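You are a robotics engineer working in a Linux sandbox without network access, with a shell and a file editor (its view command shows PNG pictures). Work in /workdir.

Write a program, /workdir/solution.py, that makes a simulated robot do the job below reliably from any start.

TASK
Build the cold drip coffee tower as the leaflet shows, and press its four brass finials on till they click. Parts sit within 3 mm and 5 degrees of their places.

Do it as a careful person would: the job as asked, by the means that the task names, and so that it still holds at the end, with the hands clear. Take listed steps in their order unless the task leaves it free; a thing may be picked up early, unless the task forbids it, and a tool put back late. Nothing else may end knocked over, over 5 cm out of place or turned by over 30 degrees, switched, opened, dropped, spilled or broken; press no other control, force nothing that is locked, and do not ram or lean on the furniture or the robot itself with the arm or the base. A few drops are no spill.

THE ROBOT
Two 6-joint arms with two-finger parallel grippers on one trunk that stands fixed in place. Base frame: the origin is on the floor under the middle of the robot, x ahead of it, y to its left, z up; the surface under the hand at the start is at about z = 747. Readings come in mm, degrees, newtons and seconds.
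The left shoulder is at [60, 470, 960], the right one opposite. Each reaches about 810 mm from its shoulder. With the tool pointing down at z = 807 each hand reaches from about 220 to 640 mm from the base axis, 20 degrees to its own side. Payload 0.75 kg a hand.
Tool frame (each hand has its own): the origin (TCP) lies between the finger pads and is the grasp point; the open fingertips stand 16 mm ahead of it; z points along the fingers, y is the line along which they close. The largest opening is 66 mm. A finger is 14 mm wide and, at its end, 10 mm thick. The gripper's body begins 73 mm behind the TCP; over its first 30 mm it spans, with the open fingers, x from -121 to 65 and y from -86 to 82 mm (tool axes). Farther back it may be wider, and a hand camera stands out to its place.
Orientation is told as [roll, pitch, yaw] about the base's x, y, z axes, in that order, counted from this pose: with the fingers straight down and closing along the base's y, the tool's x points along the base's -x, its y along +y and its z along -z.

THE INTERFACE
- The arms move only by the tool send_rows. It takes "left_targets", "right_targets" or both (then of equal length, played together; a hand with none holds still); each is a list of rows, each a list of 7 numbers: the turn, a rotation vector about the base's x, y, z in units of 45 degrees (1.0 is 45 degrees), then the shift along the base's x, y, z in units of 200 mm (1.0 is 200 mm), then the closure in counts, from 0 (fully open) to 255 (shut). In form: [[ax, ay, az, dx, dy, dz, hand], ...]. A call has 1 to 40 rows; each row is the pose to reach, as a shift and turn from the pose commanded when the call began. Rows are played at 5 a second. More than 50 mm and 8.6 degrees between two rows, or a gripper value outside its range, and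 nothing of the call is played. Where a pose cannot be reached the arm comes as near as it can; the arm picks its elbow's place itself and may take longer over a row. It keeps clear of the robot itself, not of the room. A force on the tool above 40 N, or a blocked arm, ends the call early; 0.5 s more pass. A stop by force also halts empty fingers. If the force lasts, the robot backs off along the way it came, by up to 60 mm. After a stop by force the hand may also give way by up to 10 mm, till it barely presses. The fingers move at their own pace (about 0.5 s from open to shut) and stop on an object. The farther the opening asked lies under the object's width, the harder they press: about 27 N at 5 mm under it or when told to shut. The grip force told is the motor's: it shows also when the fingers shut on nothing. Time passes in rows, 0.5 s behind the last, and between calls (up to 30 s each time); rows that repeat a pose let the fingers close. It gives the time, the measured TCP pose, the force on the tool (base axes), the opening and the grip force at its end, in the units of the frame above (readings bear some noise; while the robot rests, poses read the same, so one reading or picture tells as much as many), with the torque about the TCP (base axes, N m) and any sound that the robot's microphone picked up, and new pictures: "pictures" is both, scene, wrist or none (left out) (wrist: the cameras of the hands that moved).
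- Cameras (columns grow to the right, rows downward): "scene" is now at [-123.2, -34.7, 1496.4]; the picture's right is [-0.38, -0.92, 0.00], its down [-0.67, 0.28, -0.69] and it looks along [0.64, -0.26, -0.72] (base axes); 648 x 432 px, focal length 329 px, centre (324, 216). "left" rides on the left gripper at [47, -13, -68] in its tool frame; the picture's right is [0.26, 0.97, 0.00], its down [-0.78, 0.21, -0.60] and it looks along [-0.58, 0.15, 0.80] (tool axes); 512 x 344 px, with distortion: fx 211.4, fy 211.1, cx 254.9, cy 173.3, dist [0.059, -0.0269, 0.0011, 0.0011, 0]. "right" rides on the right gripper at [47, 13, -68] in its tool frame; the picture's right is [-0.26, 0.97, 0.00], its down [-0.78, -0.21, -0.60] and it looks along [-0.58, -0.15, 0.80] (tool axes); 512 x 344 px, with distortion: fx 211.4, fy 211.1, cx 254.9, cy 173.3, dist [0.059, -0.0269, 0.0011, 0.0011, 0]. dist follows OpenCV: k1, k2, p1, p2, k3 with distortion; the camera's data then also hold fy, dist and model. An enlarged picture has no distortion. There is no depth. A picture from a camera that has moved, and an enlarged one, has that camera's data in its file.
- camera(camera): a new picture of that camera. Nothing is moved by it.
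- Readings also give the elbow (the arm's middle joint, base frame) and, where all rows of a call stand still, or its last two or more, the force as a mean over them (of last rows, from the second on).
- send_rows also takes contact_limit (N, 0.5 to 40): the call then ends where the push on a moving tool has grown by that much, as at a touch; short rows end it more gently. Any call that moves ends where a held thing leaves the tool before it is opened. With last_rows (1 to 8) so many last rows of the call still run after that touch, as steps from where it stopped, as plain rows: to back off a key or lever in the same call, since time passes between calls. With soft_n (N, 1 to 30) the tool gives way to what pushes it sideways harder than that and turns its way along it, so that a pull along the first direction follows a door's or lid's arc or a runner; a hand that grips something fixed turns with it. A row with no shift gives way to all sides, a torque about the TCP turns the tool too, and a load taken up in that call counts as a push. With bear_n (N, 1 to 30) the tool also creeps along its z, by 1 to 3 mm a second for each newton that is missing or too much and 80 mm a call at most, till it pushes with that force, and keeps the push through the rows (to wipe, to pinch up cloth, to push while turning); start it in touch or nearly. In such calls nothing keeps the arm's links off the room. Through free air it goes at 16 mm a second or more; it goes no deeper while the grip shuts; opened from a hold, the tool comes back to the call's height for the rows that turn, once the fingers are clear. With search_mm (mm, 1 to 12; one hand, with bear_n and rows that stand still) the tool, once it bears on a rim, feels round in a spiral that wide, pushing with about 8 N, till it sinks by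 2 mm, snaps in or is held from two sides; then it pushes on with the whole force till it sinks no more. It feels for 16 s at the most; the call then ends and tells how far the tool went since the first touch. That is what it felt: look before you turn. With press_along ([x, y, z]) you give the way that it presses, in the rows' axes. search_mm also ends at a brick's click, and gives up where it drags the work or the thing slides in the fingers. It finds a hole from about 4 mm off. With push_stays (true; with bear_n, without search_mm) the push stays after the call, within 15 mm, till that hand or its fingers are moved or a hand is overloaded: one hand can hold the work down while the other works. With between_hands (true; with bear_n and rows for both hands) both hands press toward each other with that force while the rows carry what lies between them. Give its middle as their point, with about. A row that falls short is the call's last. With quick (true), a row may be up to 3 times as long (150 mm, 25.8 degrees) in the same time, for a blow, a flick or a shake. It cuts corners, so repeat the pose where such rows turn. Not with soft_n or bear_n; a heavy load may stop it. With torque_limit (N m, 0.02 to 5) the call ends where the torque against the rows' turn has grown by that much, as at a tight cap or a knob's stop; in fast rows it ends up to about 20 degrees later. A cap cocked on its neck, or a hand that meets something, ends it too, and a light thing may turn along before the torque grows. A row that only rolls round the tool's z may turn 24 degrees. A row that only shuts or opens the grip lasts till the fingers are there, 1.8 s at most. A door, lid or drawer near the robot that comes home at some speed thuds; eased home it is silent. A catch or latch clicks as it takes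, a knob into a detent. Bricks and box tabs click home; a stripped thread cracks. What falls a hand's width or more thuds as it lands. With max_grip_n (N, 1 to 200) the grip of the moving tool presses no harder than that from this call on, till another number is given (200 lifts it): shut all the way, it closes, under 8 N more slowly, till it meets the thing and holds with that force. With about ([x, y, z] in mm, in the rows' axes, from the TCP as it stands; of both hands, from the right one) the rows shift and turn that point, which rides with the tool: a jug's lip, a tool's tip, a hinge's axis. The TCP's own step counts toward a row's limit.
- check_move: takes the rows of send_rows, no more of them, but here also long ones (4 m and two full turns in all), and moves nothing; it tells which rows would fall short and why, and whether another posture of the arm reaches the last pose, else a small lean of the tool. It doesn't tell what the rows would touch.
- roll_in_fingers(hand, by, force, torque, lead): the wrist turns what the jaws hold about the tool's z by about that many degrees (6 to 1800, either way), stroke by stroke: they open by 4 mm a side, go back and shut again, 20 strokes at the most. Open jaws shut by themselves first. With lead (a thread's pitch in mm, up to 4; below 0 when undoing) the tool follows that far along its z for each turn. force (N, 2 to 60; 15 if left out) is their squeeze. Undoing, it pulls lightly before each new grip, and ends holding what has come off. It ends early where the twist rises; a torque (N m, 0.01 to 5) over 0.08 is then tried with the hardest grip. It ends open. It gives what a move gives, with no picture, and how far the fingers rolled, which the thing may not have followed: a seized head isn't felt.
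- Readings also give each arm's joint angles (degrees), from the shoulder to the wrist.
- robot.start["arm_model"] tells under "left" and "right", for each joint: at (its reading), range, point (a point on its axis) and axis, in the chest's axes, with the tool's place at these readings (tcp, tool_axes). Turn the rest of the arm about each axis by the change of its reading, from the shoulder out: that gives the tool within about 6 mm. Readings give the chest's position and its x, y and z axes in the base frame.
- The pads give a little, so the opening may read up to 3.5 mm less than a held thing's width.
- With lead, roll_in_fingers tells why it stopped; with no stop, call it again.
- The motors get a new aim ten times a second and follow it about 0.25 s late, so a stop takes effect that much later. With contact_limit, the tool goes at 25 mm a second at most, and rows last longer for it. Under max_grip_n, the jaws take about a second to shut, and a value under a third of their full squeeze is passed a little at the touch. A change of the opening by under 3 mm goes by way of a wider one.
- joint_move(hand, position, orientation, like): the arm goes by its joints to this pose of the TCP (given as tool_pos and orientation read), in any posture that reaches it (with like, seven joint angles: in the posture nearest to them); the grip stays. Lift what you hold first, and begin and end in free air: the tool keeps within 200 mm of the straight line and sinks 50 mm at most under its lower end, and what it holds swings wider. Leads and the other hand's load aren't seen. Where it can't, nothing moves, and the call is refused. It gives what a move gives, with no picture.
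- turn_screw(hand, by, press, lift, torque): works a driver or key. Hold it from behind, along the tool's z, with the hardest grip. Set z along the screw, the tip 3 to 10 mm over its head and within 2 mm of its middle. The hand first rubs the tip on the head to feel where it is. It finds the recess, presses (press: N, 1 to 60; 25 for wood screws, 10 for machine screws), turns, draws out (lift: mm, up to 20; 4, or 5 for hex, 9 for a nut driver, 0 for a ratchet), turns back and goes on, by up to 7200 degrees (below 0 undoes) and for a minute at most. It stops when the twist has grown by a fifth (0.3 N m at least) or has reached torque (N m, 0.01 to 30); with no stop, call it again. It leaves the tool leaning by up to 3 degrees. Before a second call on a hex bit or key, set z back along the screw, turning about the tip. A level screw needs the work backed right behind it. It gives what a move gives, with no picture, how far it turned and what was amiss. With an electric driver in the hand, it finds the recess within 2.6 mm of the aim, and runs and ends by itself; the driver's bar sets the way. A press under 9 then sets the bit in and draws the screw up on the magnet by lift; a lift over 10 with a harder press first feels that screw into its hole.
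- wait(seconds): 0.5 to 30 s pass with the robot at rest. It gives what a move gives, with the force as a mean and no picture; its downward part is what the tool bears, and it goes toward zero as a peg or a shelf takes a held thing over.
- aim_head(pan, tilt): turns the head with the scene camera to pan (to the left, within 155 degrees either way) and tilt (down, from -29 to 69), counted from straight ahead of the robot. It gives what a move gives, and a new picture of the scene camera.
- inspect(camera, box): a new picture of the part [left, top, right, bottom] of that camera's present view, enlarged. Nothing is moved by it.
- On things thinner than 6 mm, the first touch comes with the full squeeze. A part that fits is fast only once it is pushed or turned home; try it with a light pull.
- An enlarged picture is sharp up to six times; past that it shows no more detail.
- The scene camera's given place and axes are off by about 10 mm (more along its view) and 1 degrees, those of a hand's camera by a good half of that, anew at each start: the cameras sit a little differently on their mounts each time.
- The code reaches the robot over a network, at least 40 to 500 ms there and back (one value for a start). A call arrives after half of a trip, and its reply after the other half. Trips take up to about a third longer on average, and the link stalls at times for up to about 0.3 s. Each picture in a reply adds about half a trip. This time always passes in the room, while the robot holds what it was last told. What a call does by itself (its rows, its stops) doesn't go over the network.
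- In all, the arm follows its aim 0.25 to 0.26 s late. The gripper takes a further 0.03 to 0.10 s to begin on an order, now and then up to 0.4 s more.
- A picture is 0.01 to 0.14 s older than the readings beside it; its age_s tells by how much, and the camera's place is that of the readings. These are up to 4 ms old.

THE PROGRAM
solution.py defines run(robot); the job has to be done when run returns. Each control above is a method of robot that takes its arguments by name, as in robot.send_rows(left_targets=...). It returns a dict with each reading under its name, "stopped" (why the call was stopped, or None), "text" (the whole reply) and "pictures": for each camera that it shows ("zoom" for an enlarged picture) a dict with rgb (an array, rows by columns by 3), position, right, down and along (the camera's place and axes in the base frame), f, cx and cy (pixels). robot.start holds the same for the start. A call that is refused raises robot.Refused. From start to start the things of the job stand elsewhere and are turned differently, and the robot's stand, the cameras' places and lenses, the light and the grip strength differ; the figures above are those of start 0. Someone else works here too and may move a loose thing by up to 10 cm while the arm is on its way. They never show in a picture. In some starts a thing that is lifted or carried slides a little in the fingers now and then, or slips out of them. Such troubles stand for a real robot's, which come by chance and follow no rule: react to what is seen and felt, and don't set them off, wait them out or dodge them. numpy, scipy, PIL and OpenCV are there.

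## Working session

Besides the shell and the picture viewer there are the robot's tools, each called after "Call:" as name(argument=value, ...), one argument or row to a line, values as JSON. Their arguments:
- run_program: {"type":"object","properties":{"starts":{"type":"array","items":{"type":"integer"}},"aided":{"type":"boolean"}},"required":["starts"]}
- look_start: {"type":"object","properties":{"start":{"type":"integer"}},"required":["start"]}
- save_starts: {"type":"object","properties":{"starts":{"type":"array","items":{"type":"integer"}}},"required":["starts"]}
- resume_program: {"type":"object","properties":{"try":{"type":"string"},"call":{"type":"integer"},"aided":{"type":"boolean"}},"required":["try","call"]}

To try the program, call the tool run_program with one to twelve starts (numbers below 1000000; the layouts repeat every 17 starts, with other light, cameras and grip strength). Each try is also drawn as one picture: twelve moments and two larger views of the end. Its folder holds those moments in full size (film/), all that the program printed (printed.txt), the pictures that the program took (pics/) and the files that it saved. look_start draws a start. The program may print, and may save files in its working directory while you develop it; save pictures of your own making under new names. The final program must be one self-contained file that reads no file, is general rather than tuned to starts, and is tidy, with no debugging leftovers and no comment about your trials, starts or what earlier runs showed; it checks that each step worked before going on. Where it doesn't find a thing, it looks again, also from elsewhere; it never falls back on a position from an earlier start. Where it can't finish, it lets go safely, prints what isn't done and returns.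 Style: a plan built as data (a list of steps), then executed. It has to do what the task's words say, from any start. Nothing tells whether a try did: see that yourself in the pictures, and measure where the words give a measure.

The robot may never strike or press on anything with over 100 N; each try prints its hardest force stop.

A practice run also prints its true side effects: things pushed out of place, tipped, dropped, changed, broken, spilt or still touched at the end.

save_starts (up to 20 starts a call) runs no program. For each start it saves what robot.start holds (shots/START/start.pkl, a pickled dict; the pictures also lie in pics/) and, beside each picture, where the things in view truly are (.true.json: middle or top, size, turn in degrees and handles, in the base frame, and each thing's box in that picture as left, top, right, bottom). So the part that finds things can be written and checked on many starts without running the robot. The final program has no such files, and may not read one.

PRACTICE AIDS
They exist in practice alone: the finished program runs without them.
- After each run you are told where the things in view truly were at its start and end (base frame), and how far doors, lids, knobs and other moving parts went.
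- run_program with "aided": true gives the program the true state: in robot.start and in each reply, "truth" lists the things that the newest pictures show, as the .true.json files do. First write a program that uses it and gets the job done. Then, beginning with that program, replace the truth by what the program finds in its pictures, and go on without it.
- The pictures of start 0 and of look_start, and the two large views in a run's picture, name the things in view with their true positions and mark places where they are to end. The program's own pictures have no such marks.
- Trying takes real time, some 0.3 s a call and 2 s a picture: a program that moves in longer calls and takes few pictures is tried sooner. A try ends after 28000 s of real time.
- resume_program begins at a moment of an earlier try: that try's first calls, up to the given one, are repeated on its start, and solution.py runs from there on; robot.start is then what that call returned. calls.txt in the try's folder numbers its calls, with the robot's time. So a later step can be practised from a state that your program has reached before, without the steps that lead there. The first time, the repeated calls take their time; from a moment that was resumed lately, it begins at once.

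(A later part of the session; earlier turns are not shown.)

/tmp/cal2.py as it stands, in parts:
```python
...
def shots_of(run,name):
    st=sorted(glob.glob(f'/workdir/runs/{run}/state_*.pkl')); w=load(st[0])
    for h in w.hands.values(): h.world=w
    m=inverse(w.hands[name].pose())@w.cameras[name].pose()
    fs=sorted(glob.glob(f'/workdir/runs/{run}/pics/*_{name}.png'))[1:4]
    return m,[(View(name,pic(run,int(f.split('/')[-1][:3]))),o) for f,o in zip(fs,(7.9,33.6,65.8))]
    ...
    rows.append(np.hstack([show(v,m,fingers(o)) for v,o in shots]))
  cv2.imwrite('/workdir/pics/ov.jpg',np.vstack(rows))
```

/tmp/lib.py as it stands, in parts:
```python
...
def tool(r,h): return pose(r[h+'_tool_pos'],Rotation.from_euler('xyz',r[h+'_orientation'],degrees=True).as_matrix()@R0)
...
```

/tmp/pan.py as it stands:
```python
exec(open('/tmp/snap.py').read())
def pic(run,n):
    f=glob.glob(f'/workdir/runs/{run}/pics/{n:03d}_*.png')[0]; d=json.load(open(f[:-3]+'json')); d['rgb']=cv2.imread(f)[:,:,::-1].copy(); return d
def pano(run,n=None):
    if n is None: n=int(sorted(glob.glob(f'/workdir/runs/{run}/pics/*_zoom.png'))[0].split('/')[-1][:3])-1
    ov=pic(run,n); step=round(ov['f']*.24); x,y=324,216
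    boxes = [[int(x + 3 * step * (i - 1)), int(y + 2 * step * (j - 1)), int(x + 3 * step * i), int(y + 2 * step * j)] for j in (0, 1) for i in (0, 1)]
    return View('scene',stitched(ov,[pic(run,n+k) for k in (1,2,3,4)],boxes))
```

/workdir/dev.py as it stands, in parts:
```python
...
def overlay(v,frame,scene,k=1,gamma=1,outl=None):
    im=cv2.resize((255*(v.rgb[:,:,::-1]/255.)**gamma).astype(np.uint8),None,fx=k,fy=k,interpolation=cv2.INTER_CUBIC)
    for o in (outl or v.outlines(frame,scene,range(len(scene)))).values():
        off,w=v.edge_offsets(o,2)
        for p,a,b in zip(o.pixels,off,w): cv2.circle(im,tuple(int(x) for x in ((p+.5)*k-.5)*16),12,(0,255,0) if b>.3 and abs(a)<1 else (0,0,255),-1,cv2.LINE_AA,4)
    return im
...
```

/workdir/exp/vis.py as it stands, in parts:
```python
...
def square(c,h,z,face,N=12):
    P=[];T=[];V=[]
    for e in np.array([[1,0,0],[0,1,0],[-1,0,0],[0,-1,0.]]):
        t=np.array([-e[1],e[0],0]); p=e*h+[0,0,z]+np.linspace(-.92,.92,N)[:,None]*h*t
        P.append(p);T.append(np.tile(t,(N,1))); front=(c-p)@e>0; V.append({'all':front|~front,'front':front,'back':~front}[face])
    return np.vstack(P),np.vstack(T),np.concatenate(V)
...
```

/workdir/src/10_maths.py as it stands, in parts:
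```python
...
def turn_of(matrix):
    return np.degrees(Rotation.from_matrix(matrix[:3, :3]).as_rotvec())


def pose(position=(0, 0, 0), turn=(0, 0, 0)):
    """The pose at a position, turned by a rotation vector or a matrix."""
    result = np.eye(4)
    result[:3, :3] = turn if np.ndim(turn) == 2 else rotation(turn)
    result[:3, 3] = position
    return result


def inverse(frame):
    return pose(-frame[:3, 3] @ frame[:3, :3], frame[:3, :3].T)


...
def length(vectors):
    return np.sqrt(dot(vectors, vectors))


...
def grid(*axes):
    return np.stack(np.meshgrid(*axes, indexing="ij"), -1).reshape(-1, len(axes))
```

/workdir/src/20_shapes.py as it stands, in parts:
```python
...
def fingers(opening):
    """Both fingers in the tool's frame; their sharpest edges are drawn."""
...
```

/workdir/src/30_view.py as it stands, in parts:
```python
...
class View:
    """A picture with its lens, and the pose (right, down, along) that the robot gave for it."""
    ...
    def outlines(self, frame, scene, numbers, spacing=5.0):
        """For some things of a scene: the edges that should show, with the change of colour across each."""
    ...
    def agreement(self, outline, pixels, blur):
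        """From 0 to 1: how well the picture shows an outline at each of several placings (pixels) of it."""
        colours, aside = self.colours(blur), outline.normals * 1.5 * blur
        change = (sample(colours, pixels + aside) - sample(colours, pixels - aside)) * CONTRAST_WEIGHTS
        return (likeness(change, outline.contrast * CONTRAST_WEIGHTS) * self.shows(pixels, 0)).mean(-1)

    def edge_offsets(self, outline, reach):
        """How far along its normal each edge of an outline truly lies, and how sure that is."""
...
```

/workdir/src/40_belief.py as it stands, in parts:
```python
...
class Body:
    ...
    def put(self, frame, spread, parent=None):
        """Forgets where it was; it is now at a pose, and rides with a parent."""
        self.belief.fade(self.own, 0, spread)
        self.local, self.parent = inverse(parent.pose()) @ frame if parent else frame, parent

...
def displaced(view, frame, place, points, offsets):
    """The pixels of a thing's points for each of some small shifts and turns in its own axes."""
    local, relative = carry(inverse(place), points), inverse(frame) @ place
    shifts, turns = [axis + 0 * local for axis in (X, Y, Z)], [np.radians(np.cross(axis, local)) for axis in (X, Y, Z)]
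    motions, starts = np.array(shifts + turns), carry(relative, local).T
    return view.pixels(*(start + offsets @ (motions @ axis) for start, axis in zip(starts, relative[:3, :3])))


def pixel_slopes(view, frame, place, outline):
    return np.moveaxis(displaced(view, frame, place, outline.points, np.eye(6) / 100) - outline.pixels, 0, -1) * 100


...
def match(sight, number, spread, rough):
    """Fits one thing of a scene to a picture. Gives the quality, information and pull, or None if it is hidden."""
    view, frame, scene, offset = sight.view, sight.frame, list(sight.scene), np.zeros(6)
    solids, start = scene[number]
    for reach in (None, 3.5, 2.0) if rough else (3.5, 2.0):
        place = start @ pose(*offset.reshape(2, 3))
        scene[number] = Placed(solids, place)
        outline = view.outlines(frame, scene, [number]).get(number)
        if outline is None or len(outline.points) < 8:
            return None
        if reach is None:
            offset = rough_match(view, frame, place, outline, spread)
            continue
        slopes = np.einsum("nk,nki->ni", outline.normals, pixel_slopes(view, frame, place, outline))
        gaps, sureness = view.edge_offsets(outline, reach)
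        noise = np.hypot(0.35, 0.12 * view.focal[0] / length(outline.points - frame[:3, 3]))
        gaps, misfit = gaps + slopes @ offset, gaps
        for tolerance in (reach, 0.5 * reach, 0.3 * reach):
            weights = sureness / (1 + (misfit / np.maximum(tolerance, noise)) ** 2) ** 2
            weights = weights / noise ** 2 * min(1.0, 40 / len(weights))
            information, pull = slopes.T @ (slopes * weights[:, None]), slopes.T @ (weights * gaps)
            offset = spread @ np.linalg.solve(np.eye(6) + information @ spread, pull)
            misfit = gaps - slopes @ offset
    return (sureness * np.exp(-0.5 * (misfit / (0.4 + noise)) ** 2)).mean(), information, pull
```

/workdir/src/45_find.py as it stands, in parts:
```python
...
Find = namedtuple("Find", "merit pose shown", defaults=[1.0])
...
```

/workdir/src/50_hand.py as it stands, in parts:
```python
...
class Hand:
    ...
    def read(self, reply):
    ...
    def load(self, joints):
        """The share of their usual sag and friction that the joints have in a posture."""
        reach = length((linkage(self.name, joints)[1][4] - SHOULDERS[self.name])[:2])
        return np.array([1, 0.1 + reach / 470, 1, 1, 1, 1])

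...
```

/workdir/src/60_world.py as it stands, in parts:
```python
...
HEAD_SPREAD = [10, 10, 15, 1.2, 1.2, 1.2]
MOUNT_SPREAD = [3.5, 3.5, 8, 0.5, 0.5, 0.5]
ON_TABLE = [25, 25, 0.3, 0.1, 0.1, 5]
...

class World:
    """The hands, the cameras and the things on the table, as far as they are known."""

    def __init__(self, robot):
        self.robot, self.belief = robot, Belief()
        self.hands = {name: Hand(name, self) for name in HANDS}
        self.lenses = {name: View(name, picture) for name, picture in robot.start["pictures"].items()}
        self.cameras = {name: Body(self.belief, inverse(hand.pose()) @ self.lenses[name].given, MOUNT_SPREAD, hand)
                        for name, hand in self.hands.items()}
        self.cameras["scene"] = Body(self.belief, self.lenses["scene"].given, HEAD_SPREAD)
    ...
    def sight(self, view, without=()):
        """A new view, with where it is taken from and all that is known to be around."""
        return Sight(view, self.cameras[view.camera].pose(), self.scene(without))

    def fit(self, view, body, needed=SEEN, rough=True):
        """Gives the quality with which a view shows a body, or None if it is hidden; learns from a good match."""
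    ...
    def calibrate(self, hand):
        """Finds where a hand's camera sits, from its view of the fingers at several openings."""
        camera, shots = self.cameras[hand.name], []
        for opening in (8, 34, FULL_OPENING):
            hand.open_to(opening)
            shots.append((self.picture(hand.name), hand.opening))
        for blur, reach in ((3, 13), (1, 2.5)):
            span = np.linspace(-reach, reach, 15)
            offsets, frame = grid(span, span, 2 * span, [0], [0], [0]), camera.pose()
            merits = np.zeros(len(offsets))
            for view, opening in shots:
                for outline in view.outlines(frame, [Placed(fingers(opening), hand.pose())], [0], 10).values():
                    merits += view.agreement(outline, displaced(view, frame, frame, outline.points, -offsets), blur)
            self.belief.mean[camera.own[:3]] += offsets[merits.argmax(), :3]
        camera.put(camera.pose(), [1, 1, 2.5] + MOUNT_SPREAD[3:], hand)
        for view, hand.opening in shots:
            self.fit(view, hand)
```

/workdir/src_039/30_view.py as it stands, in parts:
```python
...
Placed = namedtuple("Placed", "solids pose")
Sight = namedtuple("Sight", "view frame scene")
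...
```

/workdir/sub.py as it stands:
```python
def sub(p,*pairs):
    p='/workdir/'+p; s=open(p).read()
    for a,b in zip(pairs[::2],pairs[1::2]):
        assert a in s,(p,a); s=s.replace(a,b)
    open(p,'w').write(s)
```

```bash
cd /workdir; cat > /tmp/cal4.py <<'E'
__name__='x'
exec(open('/tmp/cal2.py').read())
import re
def nominal(name):
    s=1 if name=='left' else -1
    R=Rotation.from_matrix(np.transpose([[.26*s,.97,0],[-.78,.21*s,-.60],[-.58,.15*s,.80]])).as_matrix()
    return pose([47,-13*s,-68],R)
def case(run,name):
    w=load(sorted(glob.glob(f'/workdir/runs/{run}/state_*.pkl'))[0])
    for h in w.hands.values(): h.world=w
    m=inverse(w.hands[name].pose())@w.cameras[name].pose()
    t=open(f'/workdir/runs/{run}/log.txt').read()
    g=[float(x) for x in re.findall(r'send '+name[0]+r' x3 p\[.*?\] g([\d.]+)',t)]
    i=[k for k,x in enumerate(g) if x<10][0]
    fs=sorted(glob.glob(f'/workdir/runs/{run}/pics/*_{name}.png'))[1:4]
    if len(fs)<3: return None
    return m,[(View(name,pic(run,int(f.split('/')[-1][:3]))),o) for f,o in zip(fs,g[i:i+3])]
def joint_fit(frame,shots,reaches=(6,4,3,2,2),prior=(9,9,12,.6,.6,.6),centre=None):
    centre=frame if centre is None else centre
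    for reach in reaches:
        S,G,W=[],[],[]
        for v,o in shots:
            for ol in v.outlines(frame,[Placed(fingers(o),pose())],[0],5).values():
                sl=-np.einsum('nk,nki->ni',ol.normals,pixel_slopes(v,frame,frame,ol)); g,s=v.edge_offsets(ol,reach)
                S.append(sl);G.append(g);W.append(s)
        S,G,W=map(np.concatenate,(S,G,W)); mis=G
        d0=inverse(frame)@centre; x0=np.r_[d0[:3,3],turn_of(d0)]; P=np.diag(np.square(prior)**-1.)
        for tol in (reach,.5*reach,.3*reach):
            w=W/(1+(mis/max(tol,.5))**2)**2/.25*min(1,120/len(W))
            x=np.linalg.solve(S.T@(S*w[:,None])+P,S.T@(w*G)+P@x0); mis=G-S@x
        frame=frame@pose(x[:3],x[3:])
    return frame,(W*np.exp(-.5*(mis/.9)**2)).mean()
def coarse(frame,shots,n=6,blur=3):
    span=np.linspace(-13,13,15); offsets=grid(span,span,2*span,[0],[0],[0]); merits=np.zeros(len(offsets))
    for v,o in shots:
        for ol in v.outlines(frame,[Placed(fingers(o),pose())],[0],10).values():
            merits+=v.agreement(ol,displaced(v,frame,frame,ol.points,-offsets),blur)
    out=[]
    for _ in range(n):
        b=merits.argmax(); out.append((merits[b],frame@pose(offsets[b,:3]))); merits[length(offsets-offsets[b])<4.5]=-9
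    return out
if len(_argv)>1:
  for spec in _argv[1:]:
    run,name=spec.split(':'); m,shots=case(run,name); print(spec,'run',m[:3,3],turn_of(inverse(nominal(name))@m), 'q %.2f'%joint_fit(m,shots,(2,),(.01,)*6)[1])
    best=None
    for me,f in coarse(nominal(name),shots):
        r,q=joint_fit(f,shots,centre=nominal(name)); print('   %.2f'%me,f[:3,3],'->',r[:3,3],turn_of(inverse(nominal(name))@r),'%.2f'%q)
        if best is None or q>best[0]: best=q,r
    cv2.imwrite('/workdir/pics/ov.jpg',np.vstack([np.hstack([overlay(v,f,[Placed(fingers(o),pose())]) for v,o in shots]) for f in (m,best[1])]))
E
python3 /tmp/cal4.py 039_start224:right 036_start206:right 039_start230:left 039_start233:left
```

```text
039_start224:right run [ 51.1   11.06 -65.99] [ 0.14 -1.45  0.09] q 0.38
   2.33 [ 52.75   8.78 -64.66] -> [ 54.73  11.11 -71.44] [ 0.02 -0.38 -0.63] 0.70
   2.21 [ 49.41   9.83 -57.6 ] -> [ 49.58   8.03 -58.82] [ 0.14  0.47 -1.59] 0.41
   2.20 [ 52.98  10.75 -68.75] -> [ 54.74  11.09 -71.43] [ 0.01 -0.37 -0.63] 0.70
   2.08 [ 56.32   9.7  -75.81] -> [ 54.74  11.1  -71.44] [ 0.02 -0.38 -0.63] 0.70
   1.98 [ 49.64  11.8  -61.69] -> [ 48.07   5.97 -56.57] [ 0.32  2.1  -2.43] 0.49
   1.91 [ 46.56   9.08 -50.53] -> [ 49.3    8.18 -58.1 ] [ 0.17  0.47 -1.41] 0.40
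036_start206:right run [ 48.53  12.69 -70.2 ] [ 0.21 -0.79  0.3 ] q 0.38
   2.27 [ 48.92  11.59 -66.89] -> [ 51.91  12.99 -76.  ] [ 0.21  0.22 -0.37] 0.68
   2.13 [ 51.77  12.34 -73.95] -> [ 51.92  12.98 -76.01] [ 0.21  0.23 -0.37] 0.68
   2.12 [ 45.58  12.64 -59.82] -> [ 46.57  12.02 -62.57] [ 0.28 -0.08 -0.16] 0.43
   1.95 [ 54.63  13.08 -81.02] -> [ 51.92  12.99 -76.02] [ 0.21  0.22 -0.36] 0.68
   1.84 [ 54.86  15.05 -85.11] -> [ 51.91  13.   -76.01] [ 0.21  0.21 -0.36] 0.68
   1.72 [ 57.24  17.59 -92.18] -> [ 55.56  17.72 -88.6 ] [ 0.25 -0.32  0.68] 0.29
039_start230:left run [ 45.34 -14.04 -70.92] [ 0.46 -0.46  0.05] q 0.70
   2.30 [ 42.23 -13.66 -62.05] -> [ 45.41 -13.62 -71.13] [ 0.53 -0.7   0.04] 0.71
   2.22 [ 45.79 -14.59 -73.2 ] -> [ 45.41 -13.63 -71.14] [ 0.53 -0.69  0.04] 0.71
   2.17 [ 42.   -11.69 -57.96] -> [ 44.37 -13.27 -68.12] [ 0.48 -0.42  0.32] 0.51
   2.16 [ 45.56 -12.61 -69.11] -> [ 45.41 -13.63 -71.13] [ 0.53 -0.69  0.04] 0.71
   2.03 [ 38.66 -12.74 -50.9 ] -> [ 40.86 -12.36 -57.99] [ 0.45 -0.46  0.01] 0.45
   1.95 [ 48.65 -15.33 -80.27] -> [ 45.41 -13.63 -71.13] [ 0.53 -0.69  0.04] 0.71
039_start233:left run [ 38.78  -8.05 -56.3 ] [-0.2  -0.11  0.6 ] q 0.36
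   2.28 [ 43.17 -10.05 -71.33] -> [ 43.38 -10.1  -69.51] [-0.5  -0.06  0.25] 0.75
   2.26 [ 40.31  -9.3  -64.26] -> [ 43.38 -10.09 -69.52] [-0.5  -0.06  0.25] 0.75
   2.26 [ 36.26 -10.17 -53.11] -> [ 37.16  -7.06 -51.83] [-0.28 -1.63  1.04] 0.41
   2.10 [ 39.12 -10.92 -60.18] -> [ 43.37 -10.09 -69.52] [-0.5  -0.06  0.25] 0.75
   2.05 [ 36.03  -8.2  -49.02] -> [ 36.19  -9.77 -48.95] [-0.47  0.43 -0.18] 0.37
   1.95 [ 45.54 -12.59 -78.4 ] -> [ 43.37 -10.09 -69.51] [-0.49 -0.06  0.26] 0.75
```

View /workdir/pics/ov.jpg

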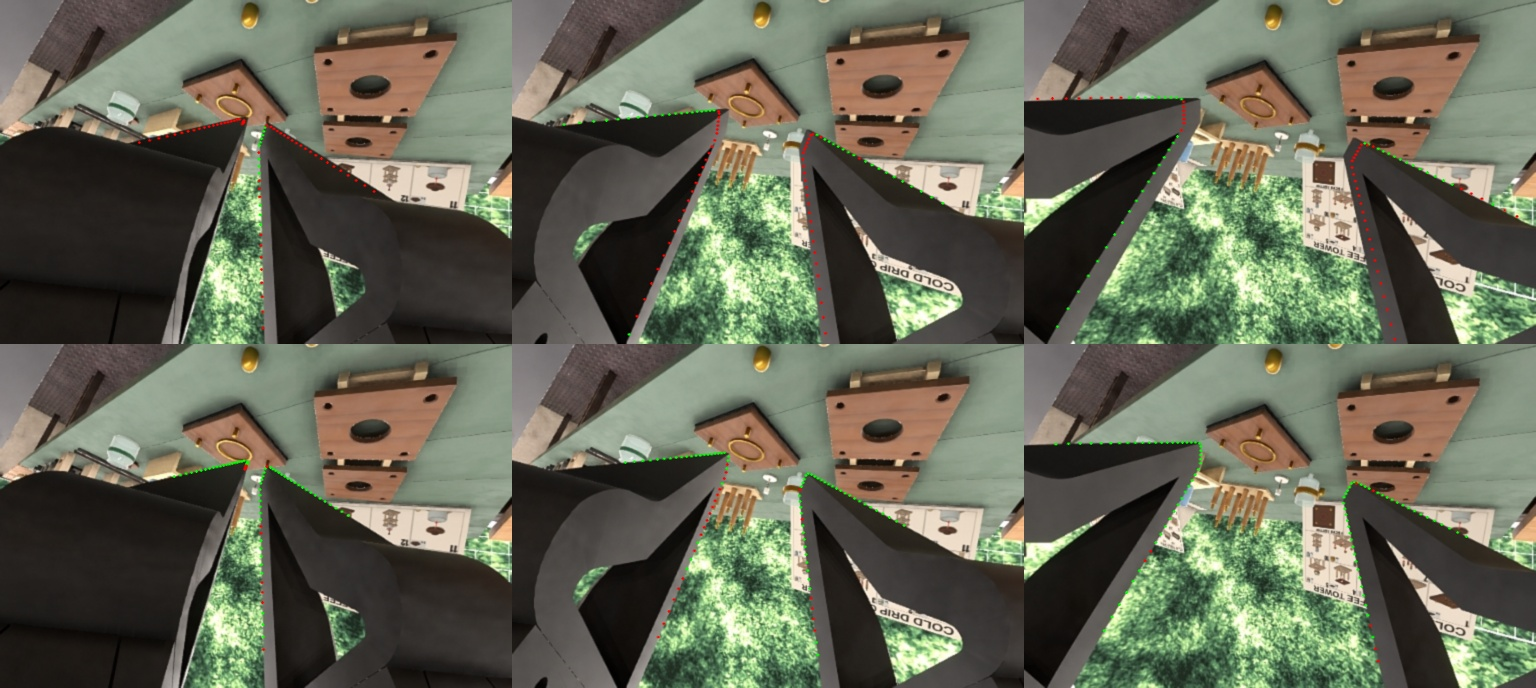

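```bash
cd /workdir; cat > /tmp/cal5.py <<'E'
import sys; args=sys.argv[1:]; sys.argv=sys.argv[:1]
exec(open('/tmp/cal4.py').read())
ref={}
runs=[d.split('/')[-1] for d in sorted(glob.glob('/workdir/runs/03[679]_start*'))]
for run in runs[int(args[0])::2]:
    for name in ('left','right'):
        try: c=case(run,name)
        except IndexError: c=None
        if c is None: continue
        m,shots=c; res=[joint_fit(f,shots,centre=nominal(name)) for me,f in coarse(nominal(name),shots,7)]
        qs=np.array([q for _,q in res]); r=res[qs.argmax()][0]; ref[run,name]=r
        hits=[length((f-r)[:3,3])<.7 for f,_ in res]
        d=(inverse(r)@m)
        print(run[-3:],name[0],'err',np.round(d[:3,3],1),np.round(turn_of(d),1),'q %.2f'%qs.max(),'next %.2f'%max([q for q,h in zip(qs,hits) if not h],default=0),''.join('+' if h else '.' for h in hits),np.round((inverse(nominal(name))@r)[:3,3]),flush=True)
pickle.dump(ref,open(f'/tmp/calref{args[0]}.pkl','wb'))
E
time (python3 /tmp/cal5.py 0 > /tmp/c0.txt & python3 /tmp/cal5.py 1 > /tmp/c1.txt; wait); cat /tmp/c0.txt /tmp/c1.txt | sort
```

```text
200 l err [ 2.3 -2.9 12.1] [ 0.2 -0.9  0.6] q 0.74 next 0.54 .+.+.++ [  6.   5. -15.]
200 r err [-0.2 -0.2  1.2] [ 0.  -0.1 -0.2] q 0.72 next 0.44 +++++.+ [  2.  -4. -10.]
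201 l err [ 0.2 -0.7  2.4] [-0.1  0.2  0.2] q 0.69 next 0.41 ++++.+. [-1. -2. -5.]
201 r err [-0.4 -0.3  1.7] [-0.  -0.  -0.2] q 0.66 next 0.29 +++++.+ [ 2. -6. -4.]
202 l err [-0.2 -0.3  0.5] [-0.1  0.1  0. ] q 0.78 next 0.43 +++.+++ [ -6.   7. -11.]
202 r err [ 0.3  0.1 -0. ] [ 0.1 -0.2  0. ] q 0.62 next 0.45 +.++..+ [-4. -3.  4.]
203 l err [-0.5 -0.1  0. ] [-0.1  0.3 -0. ] q 0.77 next 0.43 ++++... [ 0. -5. 16.]
203 r err [ 0.6 -0.1  0. ] [-0.1 -0.4  0. ] q 0.66 next 0.44 .++.+.+ [ 0. -2.  3.]
204 l err [-0.2  0.   0.1] [ 0.1  0.1 -0. ] q 0.69 next 0.54 +++..+. [-4. -2.  9.]
204 r err [-0.4 -0.6  2.9] [ 0.  -0.1 -0.2] q 0.72 next 0.45 ++.+++. [-2. -2. -9.]
205 l err [ 0.3 -0.8  2.3] [-0.2  0.1  0.2] q 0.72 next 0.51 ++.++.+ [-1. -4. -9.]
205 r err [ 0.3 -0.2  0.2] [-0.1 -0.2  0.1] q 0.66 next 0.48 +.+.+++ [-5. -4. -1.]
206 l err [-0.  -0.2  0.5] [-0.1  0.1  0. ] q 0.78 next 0.45 ++++.+. [-8.  4. -3.]
206 r err [ 0.5 -0.8  6.7] [ 0.  -1.   0.7] q 0.68 next 0.43 ++.++.. [-1.  1. -9.]
207 l err [-0.2  0.   0. ] [ 0.   0.1 -0. ] q 0.74 next 0.39 +.++..+ [ 4. -0.  6.]
207 r err [-0.3 -0.9  3.1] [-0.2 -0.2 -0.3] q 0.73 next 0.54 +.++++. [ -1.  -1. -11.]
208 l err [0.1 0.  0. ] [ 0.  -0.1 -0.1] q 0.65 next 0.56 ++..... [8. 0. 7.]
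208 r err [-0.8 -1.2  3.9] [-0.1 -0.  -0.3] q 0.69 next 0.46 ++.++.+ [  0.   7. -12.]
209 l err [ 0.6 -1.1  3.7] [-0.2  0.2  0.4] q 0.74 next 0.49 .++.+.. [-1.  2. -6.]
209 r err [-1.2 -1.2  4.8] [ 0.   0.2 -0.4] q 0.67 next 0.59 ..+.++. [-2.  7. -6.]
210 l err [-0.1  0.  -0.1] [ 0.   0.1 -0. ] q 0.70 next 0.42 +.+.++. [ 1. -4.  6.]
210 r err [-0.1  0.   0.2] [0. 0. 0.] q 0.66 next 0.44 +++.+.. [-6. -2.  6.]
211 l err [-0.2 -0.1  0.2] [-0.   0.1  0. ] q 0.80 next 0.41 +++..++ [-4. -2. -9.]
211 r err [ 0.3 -0.1  0.1] [-0.  -0.2  0. ] q 0.68 next 0.37 +++.+++ [-3. -6.  5.]
212 l err [ 1.6 -2.7  9.3] [ 0.1 -0.6  0.3] q 0.76 next 0.47 .+++.++ [4. 4. 2.]
212 r err [-0.9 -0.8  3.3] [-0.1  0.1 -0.3] q 0.68 next 0.43 +.+++.. [-3. -3. -4.]
213 l err [-0.1 -0.2  0.3] [-0.1  0.1 -0. ] q 0.69 next 0.38 ++++.+. [-6.  1.  2.]
213 r err [-1.4 -1.9  6.7] [-0.4  0.1 -0.8] q 0.65 next 0.50 .++.++. [ -4.  -2. -12.]
214 l err [-0.3 -0.   0.1] [-0.   0.2  0. ] q 0.74 next 0.45 ..+++++ [4. 4. 3.]
214 r err [-0.4 -0.7  2.9] [-0.  -0.2 -0.3] q 0.69 next 0.48 +++.++. [ 1.  1. -6.]
215 l err [-0.8 -0.2 -0. ] [-0.1  0.4 -0.1] q 0.73 next 0.39 +.+++.. [  3.   4. -14.]
215 r err [-0.6 -0.7  3.4] [ 0.1 -0.1 -0.3] q 0.68 next 0.43 +++..++ [-0.  2. -8.]
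216 l err [ 0.2 -0.6  2.1] [-0.1  0.2  0.2] q 0.71 next 0.50 +++..++ [-2. -2. -4.]
216 r err [-0.7 -0.9  3.6] [ 0.  -0.1 -0.3] q 0.71 next 0.44 ++++.++ [-1.  4. -2.]
217 l err [-0.4 -0.1  0.1] [-0.   0.2  0. ] q 0.75 next 0.51 +..+.+. [-1.  3.  2.]
217 r err [ 0.2 -0.1  0.1] [-0.  -0.1  0. ] q 0.71 next 0.39 +..++++ [ 1.  5. 11.]
218 l err [-0.2 -0.3  0.5] [-0.1  0.2  0. ] q 0.72 next 0.48 +++.+.. [-3. -1. -3.]
218 r err [0.4 0.  0.1] [ 0.  -0.2  0. ] q 0.67 next 0.45 +.++.+. [ 0. -1.  9.]
219 l err [-0.3 -0.  -0. ] [-0.   0.1  0. ] q 0.75 next 0.43 +++.+++ [-0.  2.  4.]
219 r err [-0.3 -0.7  2.7] [-0.  -0.2 -0.2] q 0.70 next 0.43 +++.++. [-0.  2. -2.]
220 l err [-0.6 -0.1  0. ] [-0.1  0.3 -0. ] q 0.74 next 0.46 +++.+++ [-1.  1. -3.]
220 r err [-0.6 -0.8  2.7] [-0.  -0.1 -0.3] q 0.63 next 0.59 ++.++.+ [ 5.  3. -7.]
221 l err [-0.5 -0.1 -0.1] [-0.1  0.3 -0. ] q 0.76 next 0.37 +++++.+ [ -7.  -2. -14.]
221 r err [-0.5 -0.5  3. ] [ 0.1 -0.1 -0.3] q 0.67 next 0.49 ++.++.+ [-1. -5. -2.]
222 l err [-0.4 -0.   0. ] [-0.   0.2 -0. ] q 0.75 next 0.45 +++.+.. [ 1. -3.  3.]
222 r err [ 0.3 -0.   0.1] [-0.  -0.2  0. ] q 0.71 next 0.43 +.+.++. [-2. -6.  7.]
223 l err [-0.5 -0.1  0. ] [-0.1  0.3 -0. ] q 0.72 next 0.43 ++.++.+ [ 4. -2.  4.]
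223 r err [-0.6 -0.5  2.9] [ 0.1 -0.  -0.2] q 0.67 next 0.60 +.+.+++ [-1. -0. -8.]
224 l err [ 0.1 -0.3  1.1] [-0.   0.1  0.1] q 0.73 next 0.67 +.+.++. [-1.  0. -8.]
224 r err [ 0.9 -0.4  6.5] [ 0.1 -1.1  0.7] q 0.70 next 0.49 +.++..+ [-4. -4. -7.]
225 l err [ 1.8 -3.1 11.9] [ 0.1 -0.5  0.6] q 0.70 next 0.50 .+++.+. [ 4.  5. -9.]
225 r err [ 0.2 -0.2  0.2] [-0.1 -0.1  0. ] q 0.72 next 0.49 ++.+..+ [-2. -3. -5.]
226 l err [0.2 0.1 0. ] [ 0.  -0.1 -0.1] q 0.66 next 0.33 .++++.. [ 5.  0. 10.]
226 r err [-0.4 -0.5  2.2] [-0.  -0.1 -0.2] q 0.65 next 0.46 ++++++. [ 5. -3. -2.]
227 l err [ 0.5 -0.8  2.8] [-0.1  0.1  0.4] q 0.71 next 0.54 .++.+++ [ -2.  -2. -11.]
227 r err [ 0.2 -0.   0.1] [-0.  -0.1  0.1] q 0.72 next 0.52 .++.++. [-2. -1. -3.]
228 l err [ 0.  -1.3  2. ] [-0.2  0.1  0.1] q 0.72 next 0.56 +.++.+. [-5.  7. 13.]
229 l err [ 0.4 -0.6  2.2] [-0.1  0.1  0.3] q 0.76 next 0.46 ++.++.. [ 1. -3. -9.]
229 r err [-0.3 -0.5  2.5] [ 0.  -0.1 -0.2] q 0.67 next 0.44 ++.+++. [-1. -2. -8.]
230 l err [-0.4 -0.2  0.2] [-0.1  0.2  0. ] q 0.71 next 0.51 ++.+.+. [-1.  3. -2.]
230 r err [ 0.1 -0.2  0.5] [-0.1 -0.1  0. ] q 0.66 next 0.39 +++.+++ [ 3. -5. -2.]
231 l err [-0.1 -0.1  0.2] [-0.   0.1  0. ] q 0.71 next 0.48 .+.++.. [ 2.  1. -2.]
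231 r err [-0.4 -0.5  2.4] [ 0.  -0.1 -0.2] q 0.71 next 0.40 +++.+++ [ 1. -1. -2.]
232 l err [-0.2  0.   0. ] [ 0.   0.1 -0. ] q 0.76 next 0.45 +++.+.+ [-2.  6.  1.]
232 r err [-0.1 -0.2  0.7] [ 0. -0. -0.] q 0.73 next 0.56 +++++.. [  4.  -1. -14.]
233 l err [ 0.8 -4.  13.5] [ 0.3 -0.   0.3] q 0.75 next 0.43 ++.+.+. [2. 4. 1.]
233 r err [-0.8 -0.6  2.9] [ 0.   0.  -0.3] q 0.73 next 0.44 ++++.++ [-0.  1. -1.]
236 l err [-0.4 -0.1  0. ] [-0.1  0.2 -0. ] q 0.72 next 0.62 .+.+.+. [ 4.  1. -4.]
236 r err [ 0.7 -0.5  6.4] [ 0.2 -1.   0.5] q 0.65 next 0.43 +.+..++ [ -3.  -3. -13.]
237 l err [ 0.5 -0.5  1.7] [-0.1  0.2  0.2] q 0.72 next 0.61 +++...+ [-8. -2. 19.]
237 r err [-0.4  0.3  0.2] [0.2 0.2 0.1] q 0.65 next 0.41 +.+..++ [-3.  6.  8.]
real	0m35.240s
user	1m5.819s
sys	0m1.314s
```

```bash
cd /workdir; python3 /tmp/cal4.py 037_start215:right; python3 - <<'E'
import cv2
im=cv2.imread('/workdir/pics/ov.jpg')
import numpy as np
rows=[np.hstack([im[y+70:y+344,x+a:x+b] for x,a,b in ((0,170,340),(512,130,380),(1024,90,420))]) for y in (0,344)]
cv2.imwrite('/workdir/pics/ov.jpg',cv2.resize(np.vstack(rows),None,fx=2,fy=2,interpolation=cv2.INTER_CUBIC))
E
```

```text
037_start215:right run [ 48.77  12.82 -72.13] [ 0.14 -0.12 -0.81] q 0.50
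   2.37 [ 47.  13. -68.] -> [ 50.04  13.86 -75.3 ] [ 0.02 -0.09 -0.55] 0.68
   2.20 [ 46.77  11.03 -63.91] -> [ 50.04  13.83 -75.28] [ 0.02 -0.08 -0.55] 0.68
   2.18 [ 49.86  13.74 -75.07] -> [ 50.05  13.79 -75.29] [ 0.02 -0.06 -0.55] 0.68
   2.09 [ 43.43  12.08 -56.85] -> [ 45.51  12.82 -62.65] [-0.18 -0.37 -0.53] 0.43
   2.03 [ 43.66  14.05 -60.94] -> [ 41.93  15.42 -57.32] [ 0.72 -1.22  0.86] 0.32
   1.95 [ 52.71  14.49 -82.13] -> [ 50.05  13.82 -75.32] [ 0.02 -0.07 -0.55] 0.68
```

View /workdir/pics/ov.jpg

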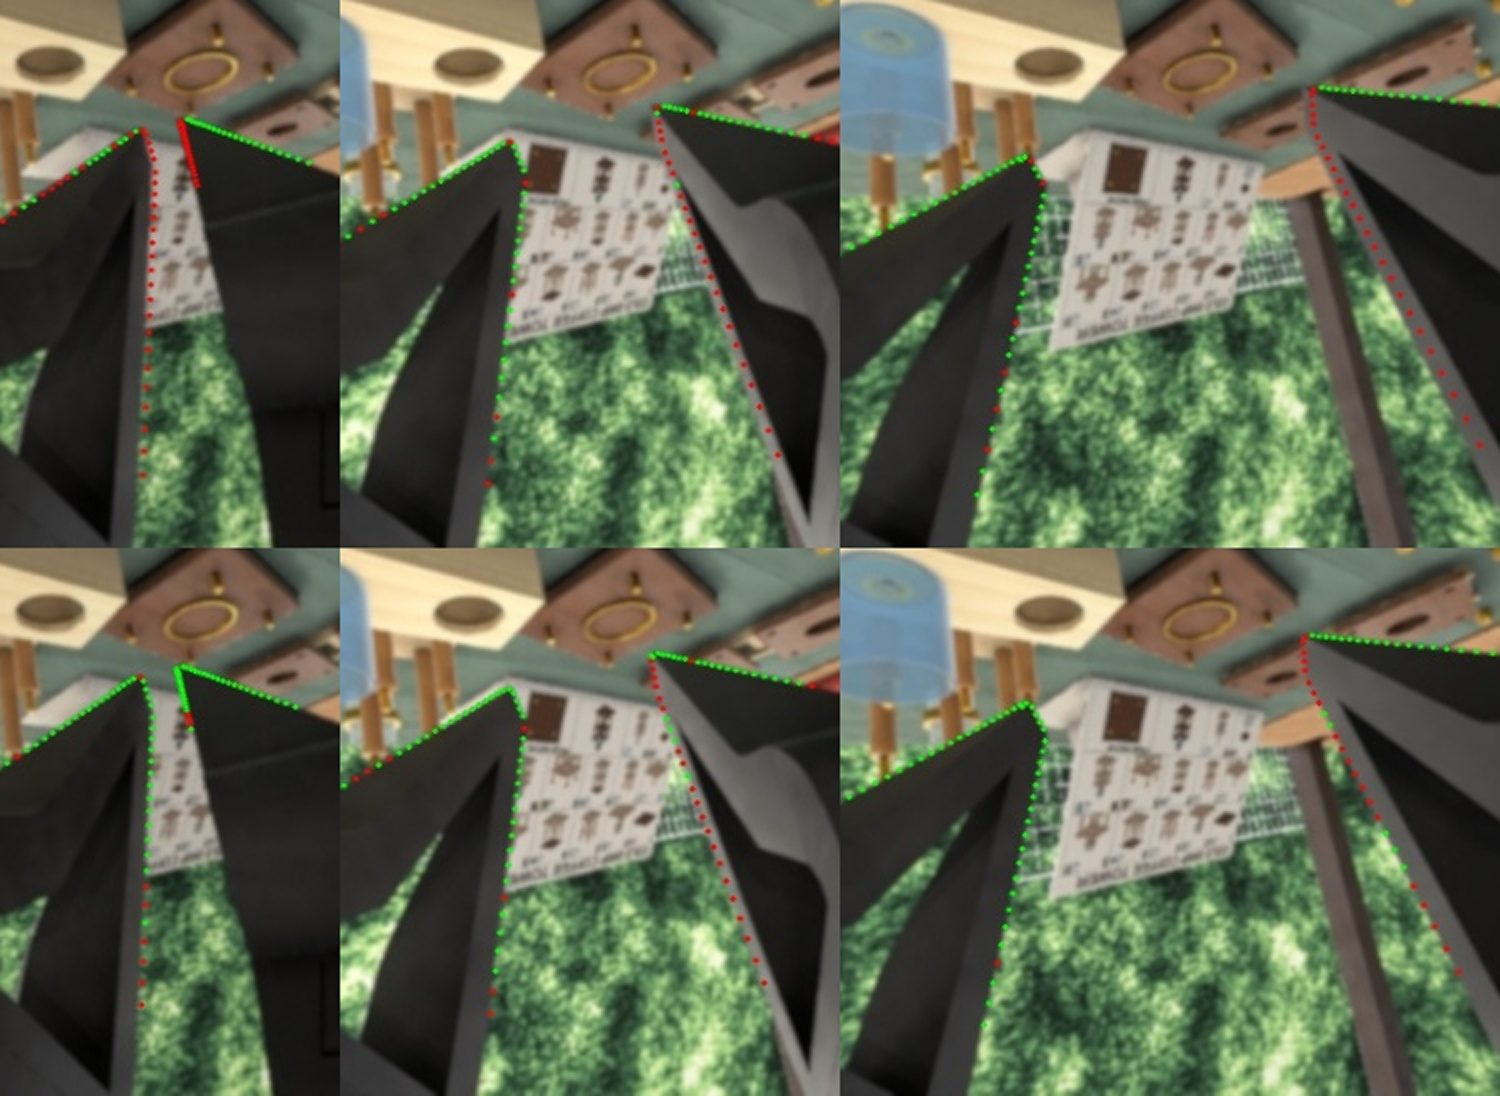

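```bash
cd /workdir; cat > /tmp/cal6.py <<'E'
exec(open('/tmp/snap.py').read())
ref={**pickle.load(open('/tmp/calref0.pkl','rb')),**pickle.load(open('/tmp/calref1.pkl','rb'))}
out=[]
for (run,name),r in sorted(ref.items()):
    st=sorted(glob.glob(f'/workdir/runs/{run}/state_*.pkl')); e=[]
    for f in (st[0],st[-1]):
        w=load(f)
        for h in w.hands.values(): h.world=w
        e.append((inverse(r)@inverse(w.hands[name].pose())@w.cameras[name].pose())[:3,3])
    out.append(f"{run[-3:]}{name[0]} {e[0][2]:4.1f}>{e[1][2]:4.1f} ({length((e[1]-e[0])[:2]):.1f})")
for i in range(0,len(out),6): print(' | '.join(out[i:i+6]))
E
python3 /tmp/cal6.py; cat src/75_looking.py
```

```text
200l 12.1> 9.7 (1.5) | 200r  1.2> 0.2 (0.9) | 201l  2.4> 0.7 (1.3) | 201r  1.7> 0.3 (0.8) | 202l  0.5> 0.4 (0.4) | 202r -0.0>-0.0 (0.2)
203l  0.0>-0.1 (0.1) | 203r  0.0> 0.2 (0.4) | 204l  0.1>-0.0 (0.3) | 204r  2.9> 0.8 (1.0) | 205l  2.3> 0.9 (1.2) | 205r  0.2> 0.0 (0.1)
206l  0.5> 0.3 (0.4) | 206r  6.7> 5.8 (0.7) | 207l  0.0>-0.1 (0.1) | 207r  3.1> 1.3 (0.7) | 208l  0.0>-0.3 (0.4) | 208r  3.9> 3.2 (0.1)
209l  3.7> 2.8 (0.3) | 209r  4.8> 2.5 (0.8) | 210l -0.1>-0.2 (0.1) | 210r  0.2>-0.2 (0.4) | 211l  0.2> 0.3 (0.5) | 211r  0.1>-0.0 (0.2)
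212l  9.3> 6.9 (0.9) | 212r  3.3> 1.5 (0.6) | 213l  0.3> 0.2 (0.6) | 213r  6.7> 5.4 (1.1) | 214l  0.1> 0.3 (0.0) | 214r  2.9> 1.3 (0.5)
215l -0.0>-0.3 (0.6) | 215r  3.4> 1.4 (1.2) | 216l  2.1> 0.6 (0.9) | 216r  3.6> 2.2 (0.5) | 217l  0.1>-0.1 (0.2) | 217r  0.1> 0.4 (0.2)
218l  0.5> 0.2 (0.5) | 218r  0.1>-0.0 (0.2) | 219l -0.0>-0.1 (0.2) | 219r  2.7> 1.0 (0.8) | 220l  0.0>-0.1 (0.3) | 220r  2.7> 2.9 (0.1)
221l -0.1>-0.1 (0.5) | 221r  3.0> 1.6 (0.5) | 222l  0.0>-0.1 (0.1) | 222r  0.1> 0.0 (0.2) | 223l  0.0>-0.1 (0.1) | 223r  2.9> 2.2 (0.3)
224l  1.1>-0.0 (0.5) | 224r  6.5> 5.4 (0.5) | 225l 11.9> 9.3 (1.3) | 225r  0.2> 0.1 (0.1) | 226l  0.0>-0.4 (0.5) | 226r  2.2> 1.0 (1.1)
227l  2.8> 2.0 (0.4) | 227r  0.1>-0.0 (0.1) | 228l  2.0> 2.0 (0.0) | 229l  2.2> 0.1 (1.2) | 229r  2.5> 0.2 (1.3) | 230l  0.2> 0.1 (0.2)
230r  0.5> 0.2 (0.6) | 231l  0.2> 0.3 (0.2) | 231r  2.4> 0.7 (0.9) | 232l  0.0> 0.0 (0.1) | 232r  0.7>-0.1 (0.6) | 233l 13.5>10.3 (2.1)
233r  2.9> 1.7 (0.5) | 236l  0.0> 0.0 (0.4) | 236r  6.4> 6.0 (0.4) | 237l  1.7> 1.8 (0.0) | 237r  0.2> 0.2 (0.6)
# ---------------------------------------------------------------- looking from the hands

def parking(hand):
    return pose((230, 1.06 * SHOULDERS[hand.name][1], 1030), TOOL_DOWN)


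def park(world, hand):
    if length((parking(hand) - hand.pose())[:3, 3]) > 40:
        travel(world, hand, parking(hand))


def watching(world, hand, height):
    """A pose of an idle hand in which its camera has a side view of the tower at a height."""
    tower = world.all_of("base")[0].pose()[:3, 3]
    away = inward(hand.name, tower)
    return pose([*(tower + 300 * away)[:2], max(height + 110, 950)], attitude(bearing(-away), 42))


def stand_by(world, hand, height, work=None):
    """Has an idle hand watch the tower, or parks it if the other is there or passes there on its way to a pose."""
    def body(of, joints):
        return arm_points(of, joints, *gripper_skin(of.name, FULL_OPENING))

    busy, tool = world.other(hand), watching(world, hand, height)
    postures = [busy.joints]
    if work is not None:
        postures.append(busy.reach(work))
        postures += list(np.linspace(*(raised_to(busy, end, work[2, 3] + 100) for end in postures), 4))
    mine, needs = body(hand, joints_for(hand.name, tool))
    for theirs, their_needs in (body(busy, joints) for joints in postures):
        if (cdist(mine, theirs) - needs[:, None] - their_needs).min() < 45:
            tool = parking(hand)
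    if length(tool[:3, 3] - hand.pose()[:3, 3]) > 40:
        hand.follow(route(world, hand, joints_for(hand.name, tool)), 45)
    if hand.closure:
        hand.open_to(FULL_OPENING)


def look_round(world, hand, point, radius=200):
    """A wide look from a hand, which teaches both where its arm is and where the things are."""
    return world.look(hand.name, [hand, *world.near(point, radius)])


def look_closely(world, hand, part, point):
    """Looks at a part and what is round a point through all cameras; the clearest view of the part counts first."""
    centre = (middle(part) + point) / 2
    radius = 35 + length(corners_of([Placed(part.solids, part.pose())]) - centre).max()
    views = [world.picture(camera, centre, radius) for camera in (world.other(hand).name, "scene")]
    views, qualities = list(filter(None, views + [world.picture(hand.name)])), {}
    for view, thing in itertools.product(views, world.near(point, 130)):
        if thing is not part and (quality := world.fit(view, thing)) is not None:
            qualities[thing] = max(quality, qualities.get(thing, -1))
    merits = {view: world.fit(view, part, np.inf) or 0 for view in views}
    qualities[part] = max(merits.values())
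    for view in sorted(views, key=merits.get, reverse=True):
        world.fit(view, part, max(SEEN, qualities[part] / 2))
    return qualities


def learn_arms(world):
    """Looks at the kit from a few postures of each arm, since the joints' readings are off by degrees."""
    base = world.all_of("base")[0]
    for hand in world.hands.values():
        stand_by(world, hand, TABLE)
        world.calibrate(hand)
        world.look(hand.name, [base])
        for swing, tilt in ((0, 28), (25, 8), (-25, 40)):
            tool = hand.pose()
            heading = bearing(base.pose()[:3, 3] - SHOULDERS[hand.name])
            travel(world, hand, pose(tool[:3, 3], attitude(heading + swing, tilt)))
            look_round(world, hand, base.pose()[:3, 3], 330)
    world.belief.freeze(world.hands["right"].own[[0, 6, 7]])


def vantage(world, hand, point, swing):
    """A free pose in which a hand's camera looks down at a point: from above, or swung round from a side."""
    outward = rotation(swing * Z) @ -inward(hand.name, point)
    points, scene = gripper_skin(hand.name, FULL_OPENING)[0], world.scene([*world.hands.values(), hand.held])
    for back in range(140 if swing else 40, 300, 40):
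        tool = pose([*(point - back * outward)[:2], max(point[2] + 190, 1035)], attitude(bearing(outward), 10))
        if strain(hand, hand.joints_at(tool)) < 2 and room(carry(tool, points), scene).min() > 50:
            return tool
    return None


def views_from_above(world, point, radius, swings=(0,)):
    """Enlarged views round a point from each hand that gets near it, the other being out of the way."""
    hands = sorted(world.hands.values(), key=lambda hand: length(SHOULDERS[hand.name] - point))
    for swing, hand in itertools.product(swings, hands):
        if (tool := vantage(world, hand, point, swing)) is not None:
            park(world, world.other(hand))
            travel(world, hand, tool)
            look_round(world, hand, point)
            if view := world.picture(hand.name, point, radius):
                yield view


def view_from_head(world, point, radius):
    for hand in world.hands.values():
        park(world, hand)
    return world.picture("scene", point, radius)


def views_behind(world):
    """Views of what tall things hide from the head, each with the area to search in it."""
    for thing in [thing for kind in ("rack", "chamber", "stand", "carafe") for thing in world.all_of(kind)]:
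        point = np.r_[middle(thing)[:2] + (60, 0), TABLE]
        for view in views_from_above(world, point, 190):
            yield view, around(point, 190)


def find_hidden(world):
    """Looks from the hands for what the head has not found."""
    for view, area in views_behind(world) if lacking(world) else ():
        take_stock(world, view, area)
        if not lacking(world):
            return
```

```bash
cd /workdir; python3 - <<'E'
exec(open('/workdir/sub.py').read())
s=open('src/60_world.py').read()
i=s.index('        for blur, reach in ((3, 13), (1, 2.5)):')
s=s[:i]+'''        camera.put(hand.pose() @ find_mount(shots, camera.local), MOUNT_SPREAD, hand)
        for view, hand.opening in shots:
            self.fit(view, hand, rough=False)

'''
s=s.replace('MOUNT_SPREAD = [3.5, 3.5, 8, 0.5, 0.5, 0.5]','MOUNT_SPREAD = [0.7, 0.7, 0.7, 0.5, 0.5, 0.5]')
s=s.replace('''class World:
''','''def fit_mount(sights, frame):
    """Moves a hand's camera till the fingers suit all of its pictures at once."""
    spread, results = np.diag(np.square([2, 2, 2, 0.4, 0.4, 0.4])), []
    for _ in range(5):
        results = list(filter(None, (match(sight._replace(frame=frame), 0, spread, False) for sight in sights)))
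        if results:
            _, information, pull = map(sum, zip(*results))
            frame = inverse(pose(*np.linalg.solve(np.linalg.inv(spread) + information, pull).reshape(2, 3))) @ frame
    return Find(sum(result[0] for result in results), frame)


def find_mount(shots, given):
    """A hand camera's pose on the tool. Depth is hard to tell roughly, so the best guess at each depth is fitted."""
    sights = [Sight(view, given, [Placed(fingers(opening), pose())]) for view, opening in shots]
    outlines = [(view, outline) for view, _, scene in sights for outline in view.outlines(given, scene, [0], 10).values()]
    span, finds = np.linspace(-15, 15, 21), []
    for depth in np.linspace(-24, 24, 13):
        offsets = grid(span, span, [depth], [0], [0], [0])
        merits = sum(view.agreement(outline, displaced(view, given, given, outline.points, -offsets), 3)
                     for view, outline in outlines)
        finds.append(fit_mount(sights, given @ pose(offsets[merits.argmax(), :3])))
    return max(finds, key=lambda find: find.merit).pose


class World:
''')
open('src/60_world.py','w').write(s)
E
cat > /tmp/cal7.py <<'E'
import sys; args=sys.argv[1:]; sys.argv=sys.argv[:1]
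exec(open('/tmp/cal4.py').read())
ref=pickle.load(open(f'/tmp/calref{args[0]}.pkl','rb'))
_fm=fit_mount; log=[]
def fit_mount(*a):
    r=_fm(*a); log.append(r); return r
for (run,name),r in ref.items():
    m,shots=case(run,name); log.clear(); t=time.process_time(); f=find_mount(shots,nominal(name)); d=inverse(r)@f
    hits=[length((x.pose-r)[:3,3])<1.2 for x in log]
    print(f"{run[-3:]}{name[0]} {length(d[:2,3]):.1f} {d[2,3]:4.1f} {length(turn_of(d)):.1f} {max(x.merit for x in log):.2f}/{max(x.merit for x,h in zip(log,hits) if not h):.2f} n{sum(hits)} {time.process_time()-t:.0f}s",flush=True)
E
time (python3 /tmp/cal7.py 0 > /tmp/c0.txt & python3 /tmp/cal7.py 1 > /tmp/c1.txt; wait); cat /tmp/c0.txt /tmp/c1.txt | sort | paste - - - -
```

```text
200l 0.0  0.0 0.0 2.26/2.06 n5 3s	200r 0.6  1.4 0.2 2.27/2.27 n0 3s	201l 0.7  1.3 0.3 2.22/2.22 n5 3s	201r 0.5  1.0 0.1 2.08/1.75 n6 3s
202l 0.8  0.9 0.3 2.47/2.47 n0 3s	202r 0.1  0.0 0.0 1.91/1.77 n6 3s	203l 0.0 -0.0 0.0 2.36/1.92 n7 3s	203r 0.0 -0.0 0.0 2.04/1.99 n8 3s
204l 1.0  3.1 0.8 2.10/2.10 n6 3s	204r 0.0  0.0 0.0 2.18/2.12 n5 3s	205l 0.4  1.2 0.2 2.31/2.31 n4 3s	205r 0.0  0.0 0.0 2.05/1.83 n7 3s
206l 0.3  0.5 0.1 2.43/2.27 n7 3s	206r 0.1 -0.0 0.0 2.06/2.02 n4 3s	207l 0.0  0.0 0.0 2.23/1.87 n9 3s	207r 1.5  3.5 0.8 2.21/2.21 n4 3s
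208l 0.0 -0.0 0.0 1.97/1.73 n5 2s	208r 3.4  8.6 1.5 2.28/2.28 n3 2s	209l 1.0  1.3 0.5 2.32/2.32 n3 3s	209r 3.5  9.4 1.4 2.19/2.19 n4 3s
210l 0.0  0.0 0.0 2.18/1.91 n9 3s	210r 0.1  0.0 0.1 1.96/1.80 n7 4s	211l 0.4  0.6 0.2 2.45/2.31 n4 2s	211r 0.1  0.0 0.1 2.05/1.76 n7 3s
212l 0.0  0.0 0.0 2.29/2.08 n5 3s	212r 0.0 -0.0 0.0 2.07/1.85 n7 3s	213l 0.7  0.8 0.4 2.19/2.15 n8 3s	213r 0.8  1.7 0.2 2.04/2.04 n2 3s
214l 0.0 -0.0 0.0 2.25/1.96 n7 3s	214r 0.7  1.8 0.1 2.23/2.23 n3 3s	215l 1.0 -0.0 0.5 2.26/2.21 n4 3s	215r 1.0  2.1 0.3 2.21/2.21 n5 3s
216l 0.4  1.6 0.0 2.24/2.24 n0 3s	216r 1.3  3.8 0.4 2.27/2.27 n5 3s	217l 0.0 -0.0 0.0 2.28/2.20 n8 3s	217r 0.0  0.0 0.0 2.15/2.09 n7 3s
218l 1.0  1.2 0.5 2.30/2.30 n5 3s	218r 0.1  0.0 0.1 2.07/1.83 n9 3s	219l 0.0 -0.0 0.0 2.25/2.02 n8 4s	219r 0.1 -0.0 0.1 2.13/2.09 n6 4s
220l 0.7  1.8 0.2 2.36/2.36 n6 3s	220r 1.0  2.6 0.3 2.03/2.03 n4 3s	221l 1.3  5.4 0.6 2.39/2.39 n4 3s	221r 0.1  0.1 0.0 2.02/1.93 n8 3s
222l 0.0 -0.0 0.0 2.24/1.99 n6 4s	222r 0.0  0.0 0.0 2.16/1.78 n6 4s	223l 0.1 -0.0 0.1 2.21/1.91 n9 3s	223r 0.5  1.5 0.0 2.19/2.19 n3 3s
224l 0.0 -0.0 0.0 2.22/2.12 n5 3s	224r 0.2 -0.0 0.1 2.13/2.00 n6 3s	225l 0.3  0.0 0.2 2.16/2.04 n4 3s	225r 0.1 -0.0 0.1 2.19/1.95 n6 3s
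226l 0.1 -0.0 0.1 2.11/1.78 n6 3s	226r 0.7  1.0 0.3 2.06/2.06 n4 3s	227l 0.6  1.2 0.2 2.28/2.28 n0 3s	227r 0.1  0.0 0.1 2.19/1.94 n6 3s
228l 0.2  0.1 0.1 2.18/2.03 n5 3s	229l 0.0 -0.1 0.0 2.31/2.00 n5 3s	229r 0.5  1.5 0.1 2.22/2.22 n1 3s	230l 0.1  0.0 0.1 2.16/2.14 n6 3s
230r 0.8  1.2 0.3 2.17/2.17 n1 3s	231l 0.0  0.0 0.0 2.13/2.00 n7 3s	231r 0.6  1.5 0.1 2.26/2.26 n4 3s	232l 0.1  0.0 0.1 2.31/2.04 n8 3s
232r 2.2  5.8 1.2 2.37/2.37 n3 3s	233l 0.0  0.0 0.0 2.27/2.12 n7 3s	233r 0.1 -0.0 0.0 2.22/2.19 n5 3s	236l 0.1  0.0 0.0 2.15/2.07 n6 4s
236r 0.0 -0.0 0.0 1.98/1.93 n4 3s	237l 0.5  0.7 0.2 2.33/1.92 n5 3s	237r 0.1  0.0 0.1 1.96/1.92 n4 3s	
real	1m56.462s
user	3m46.118s
sys	0m0.575s
```

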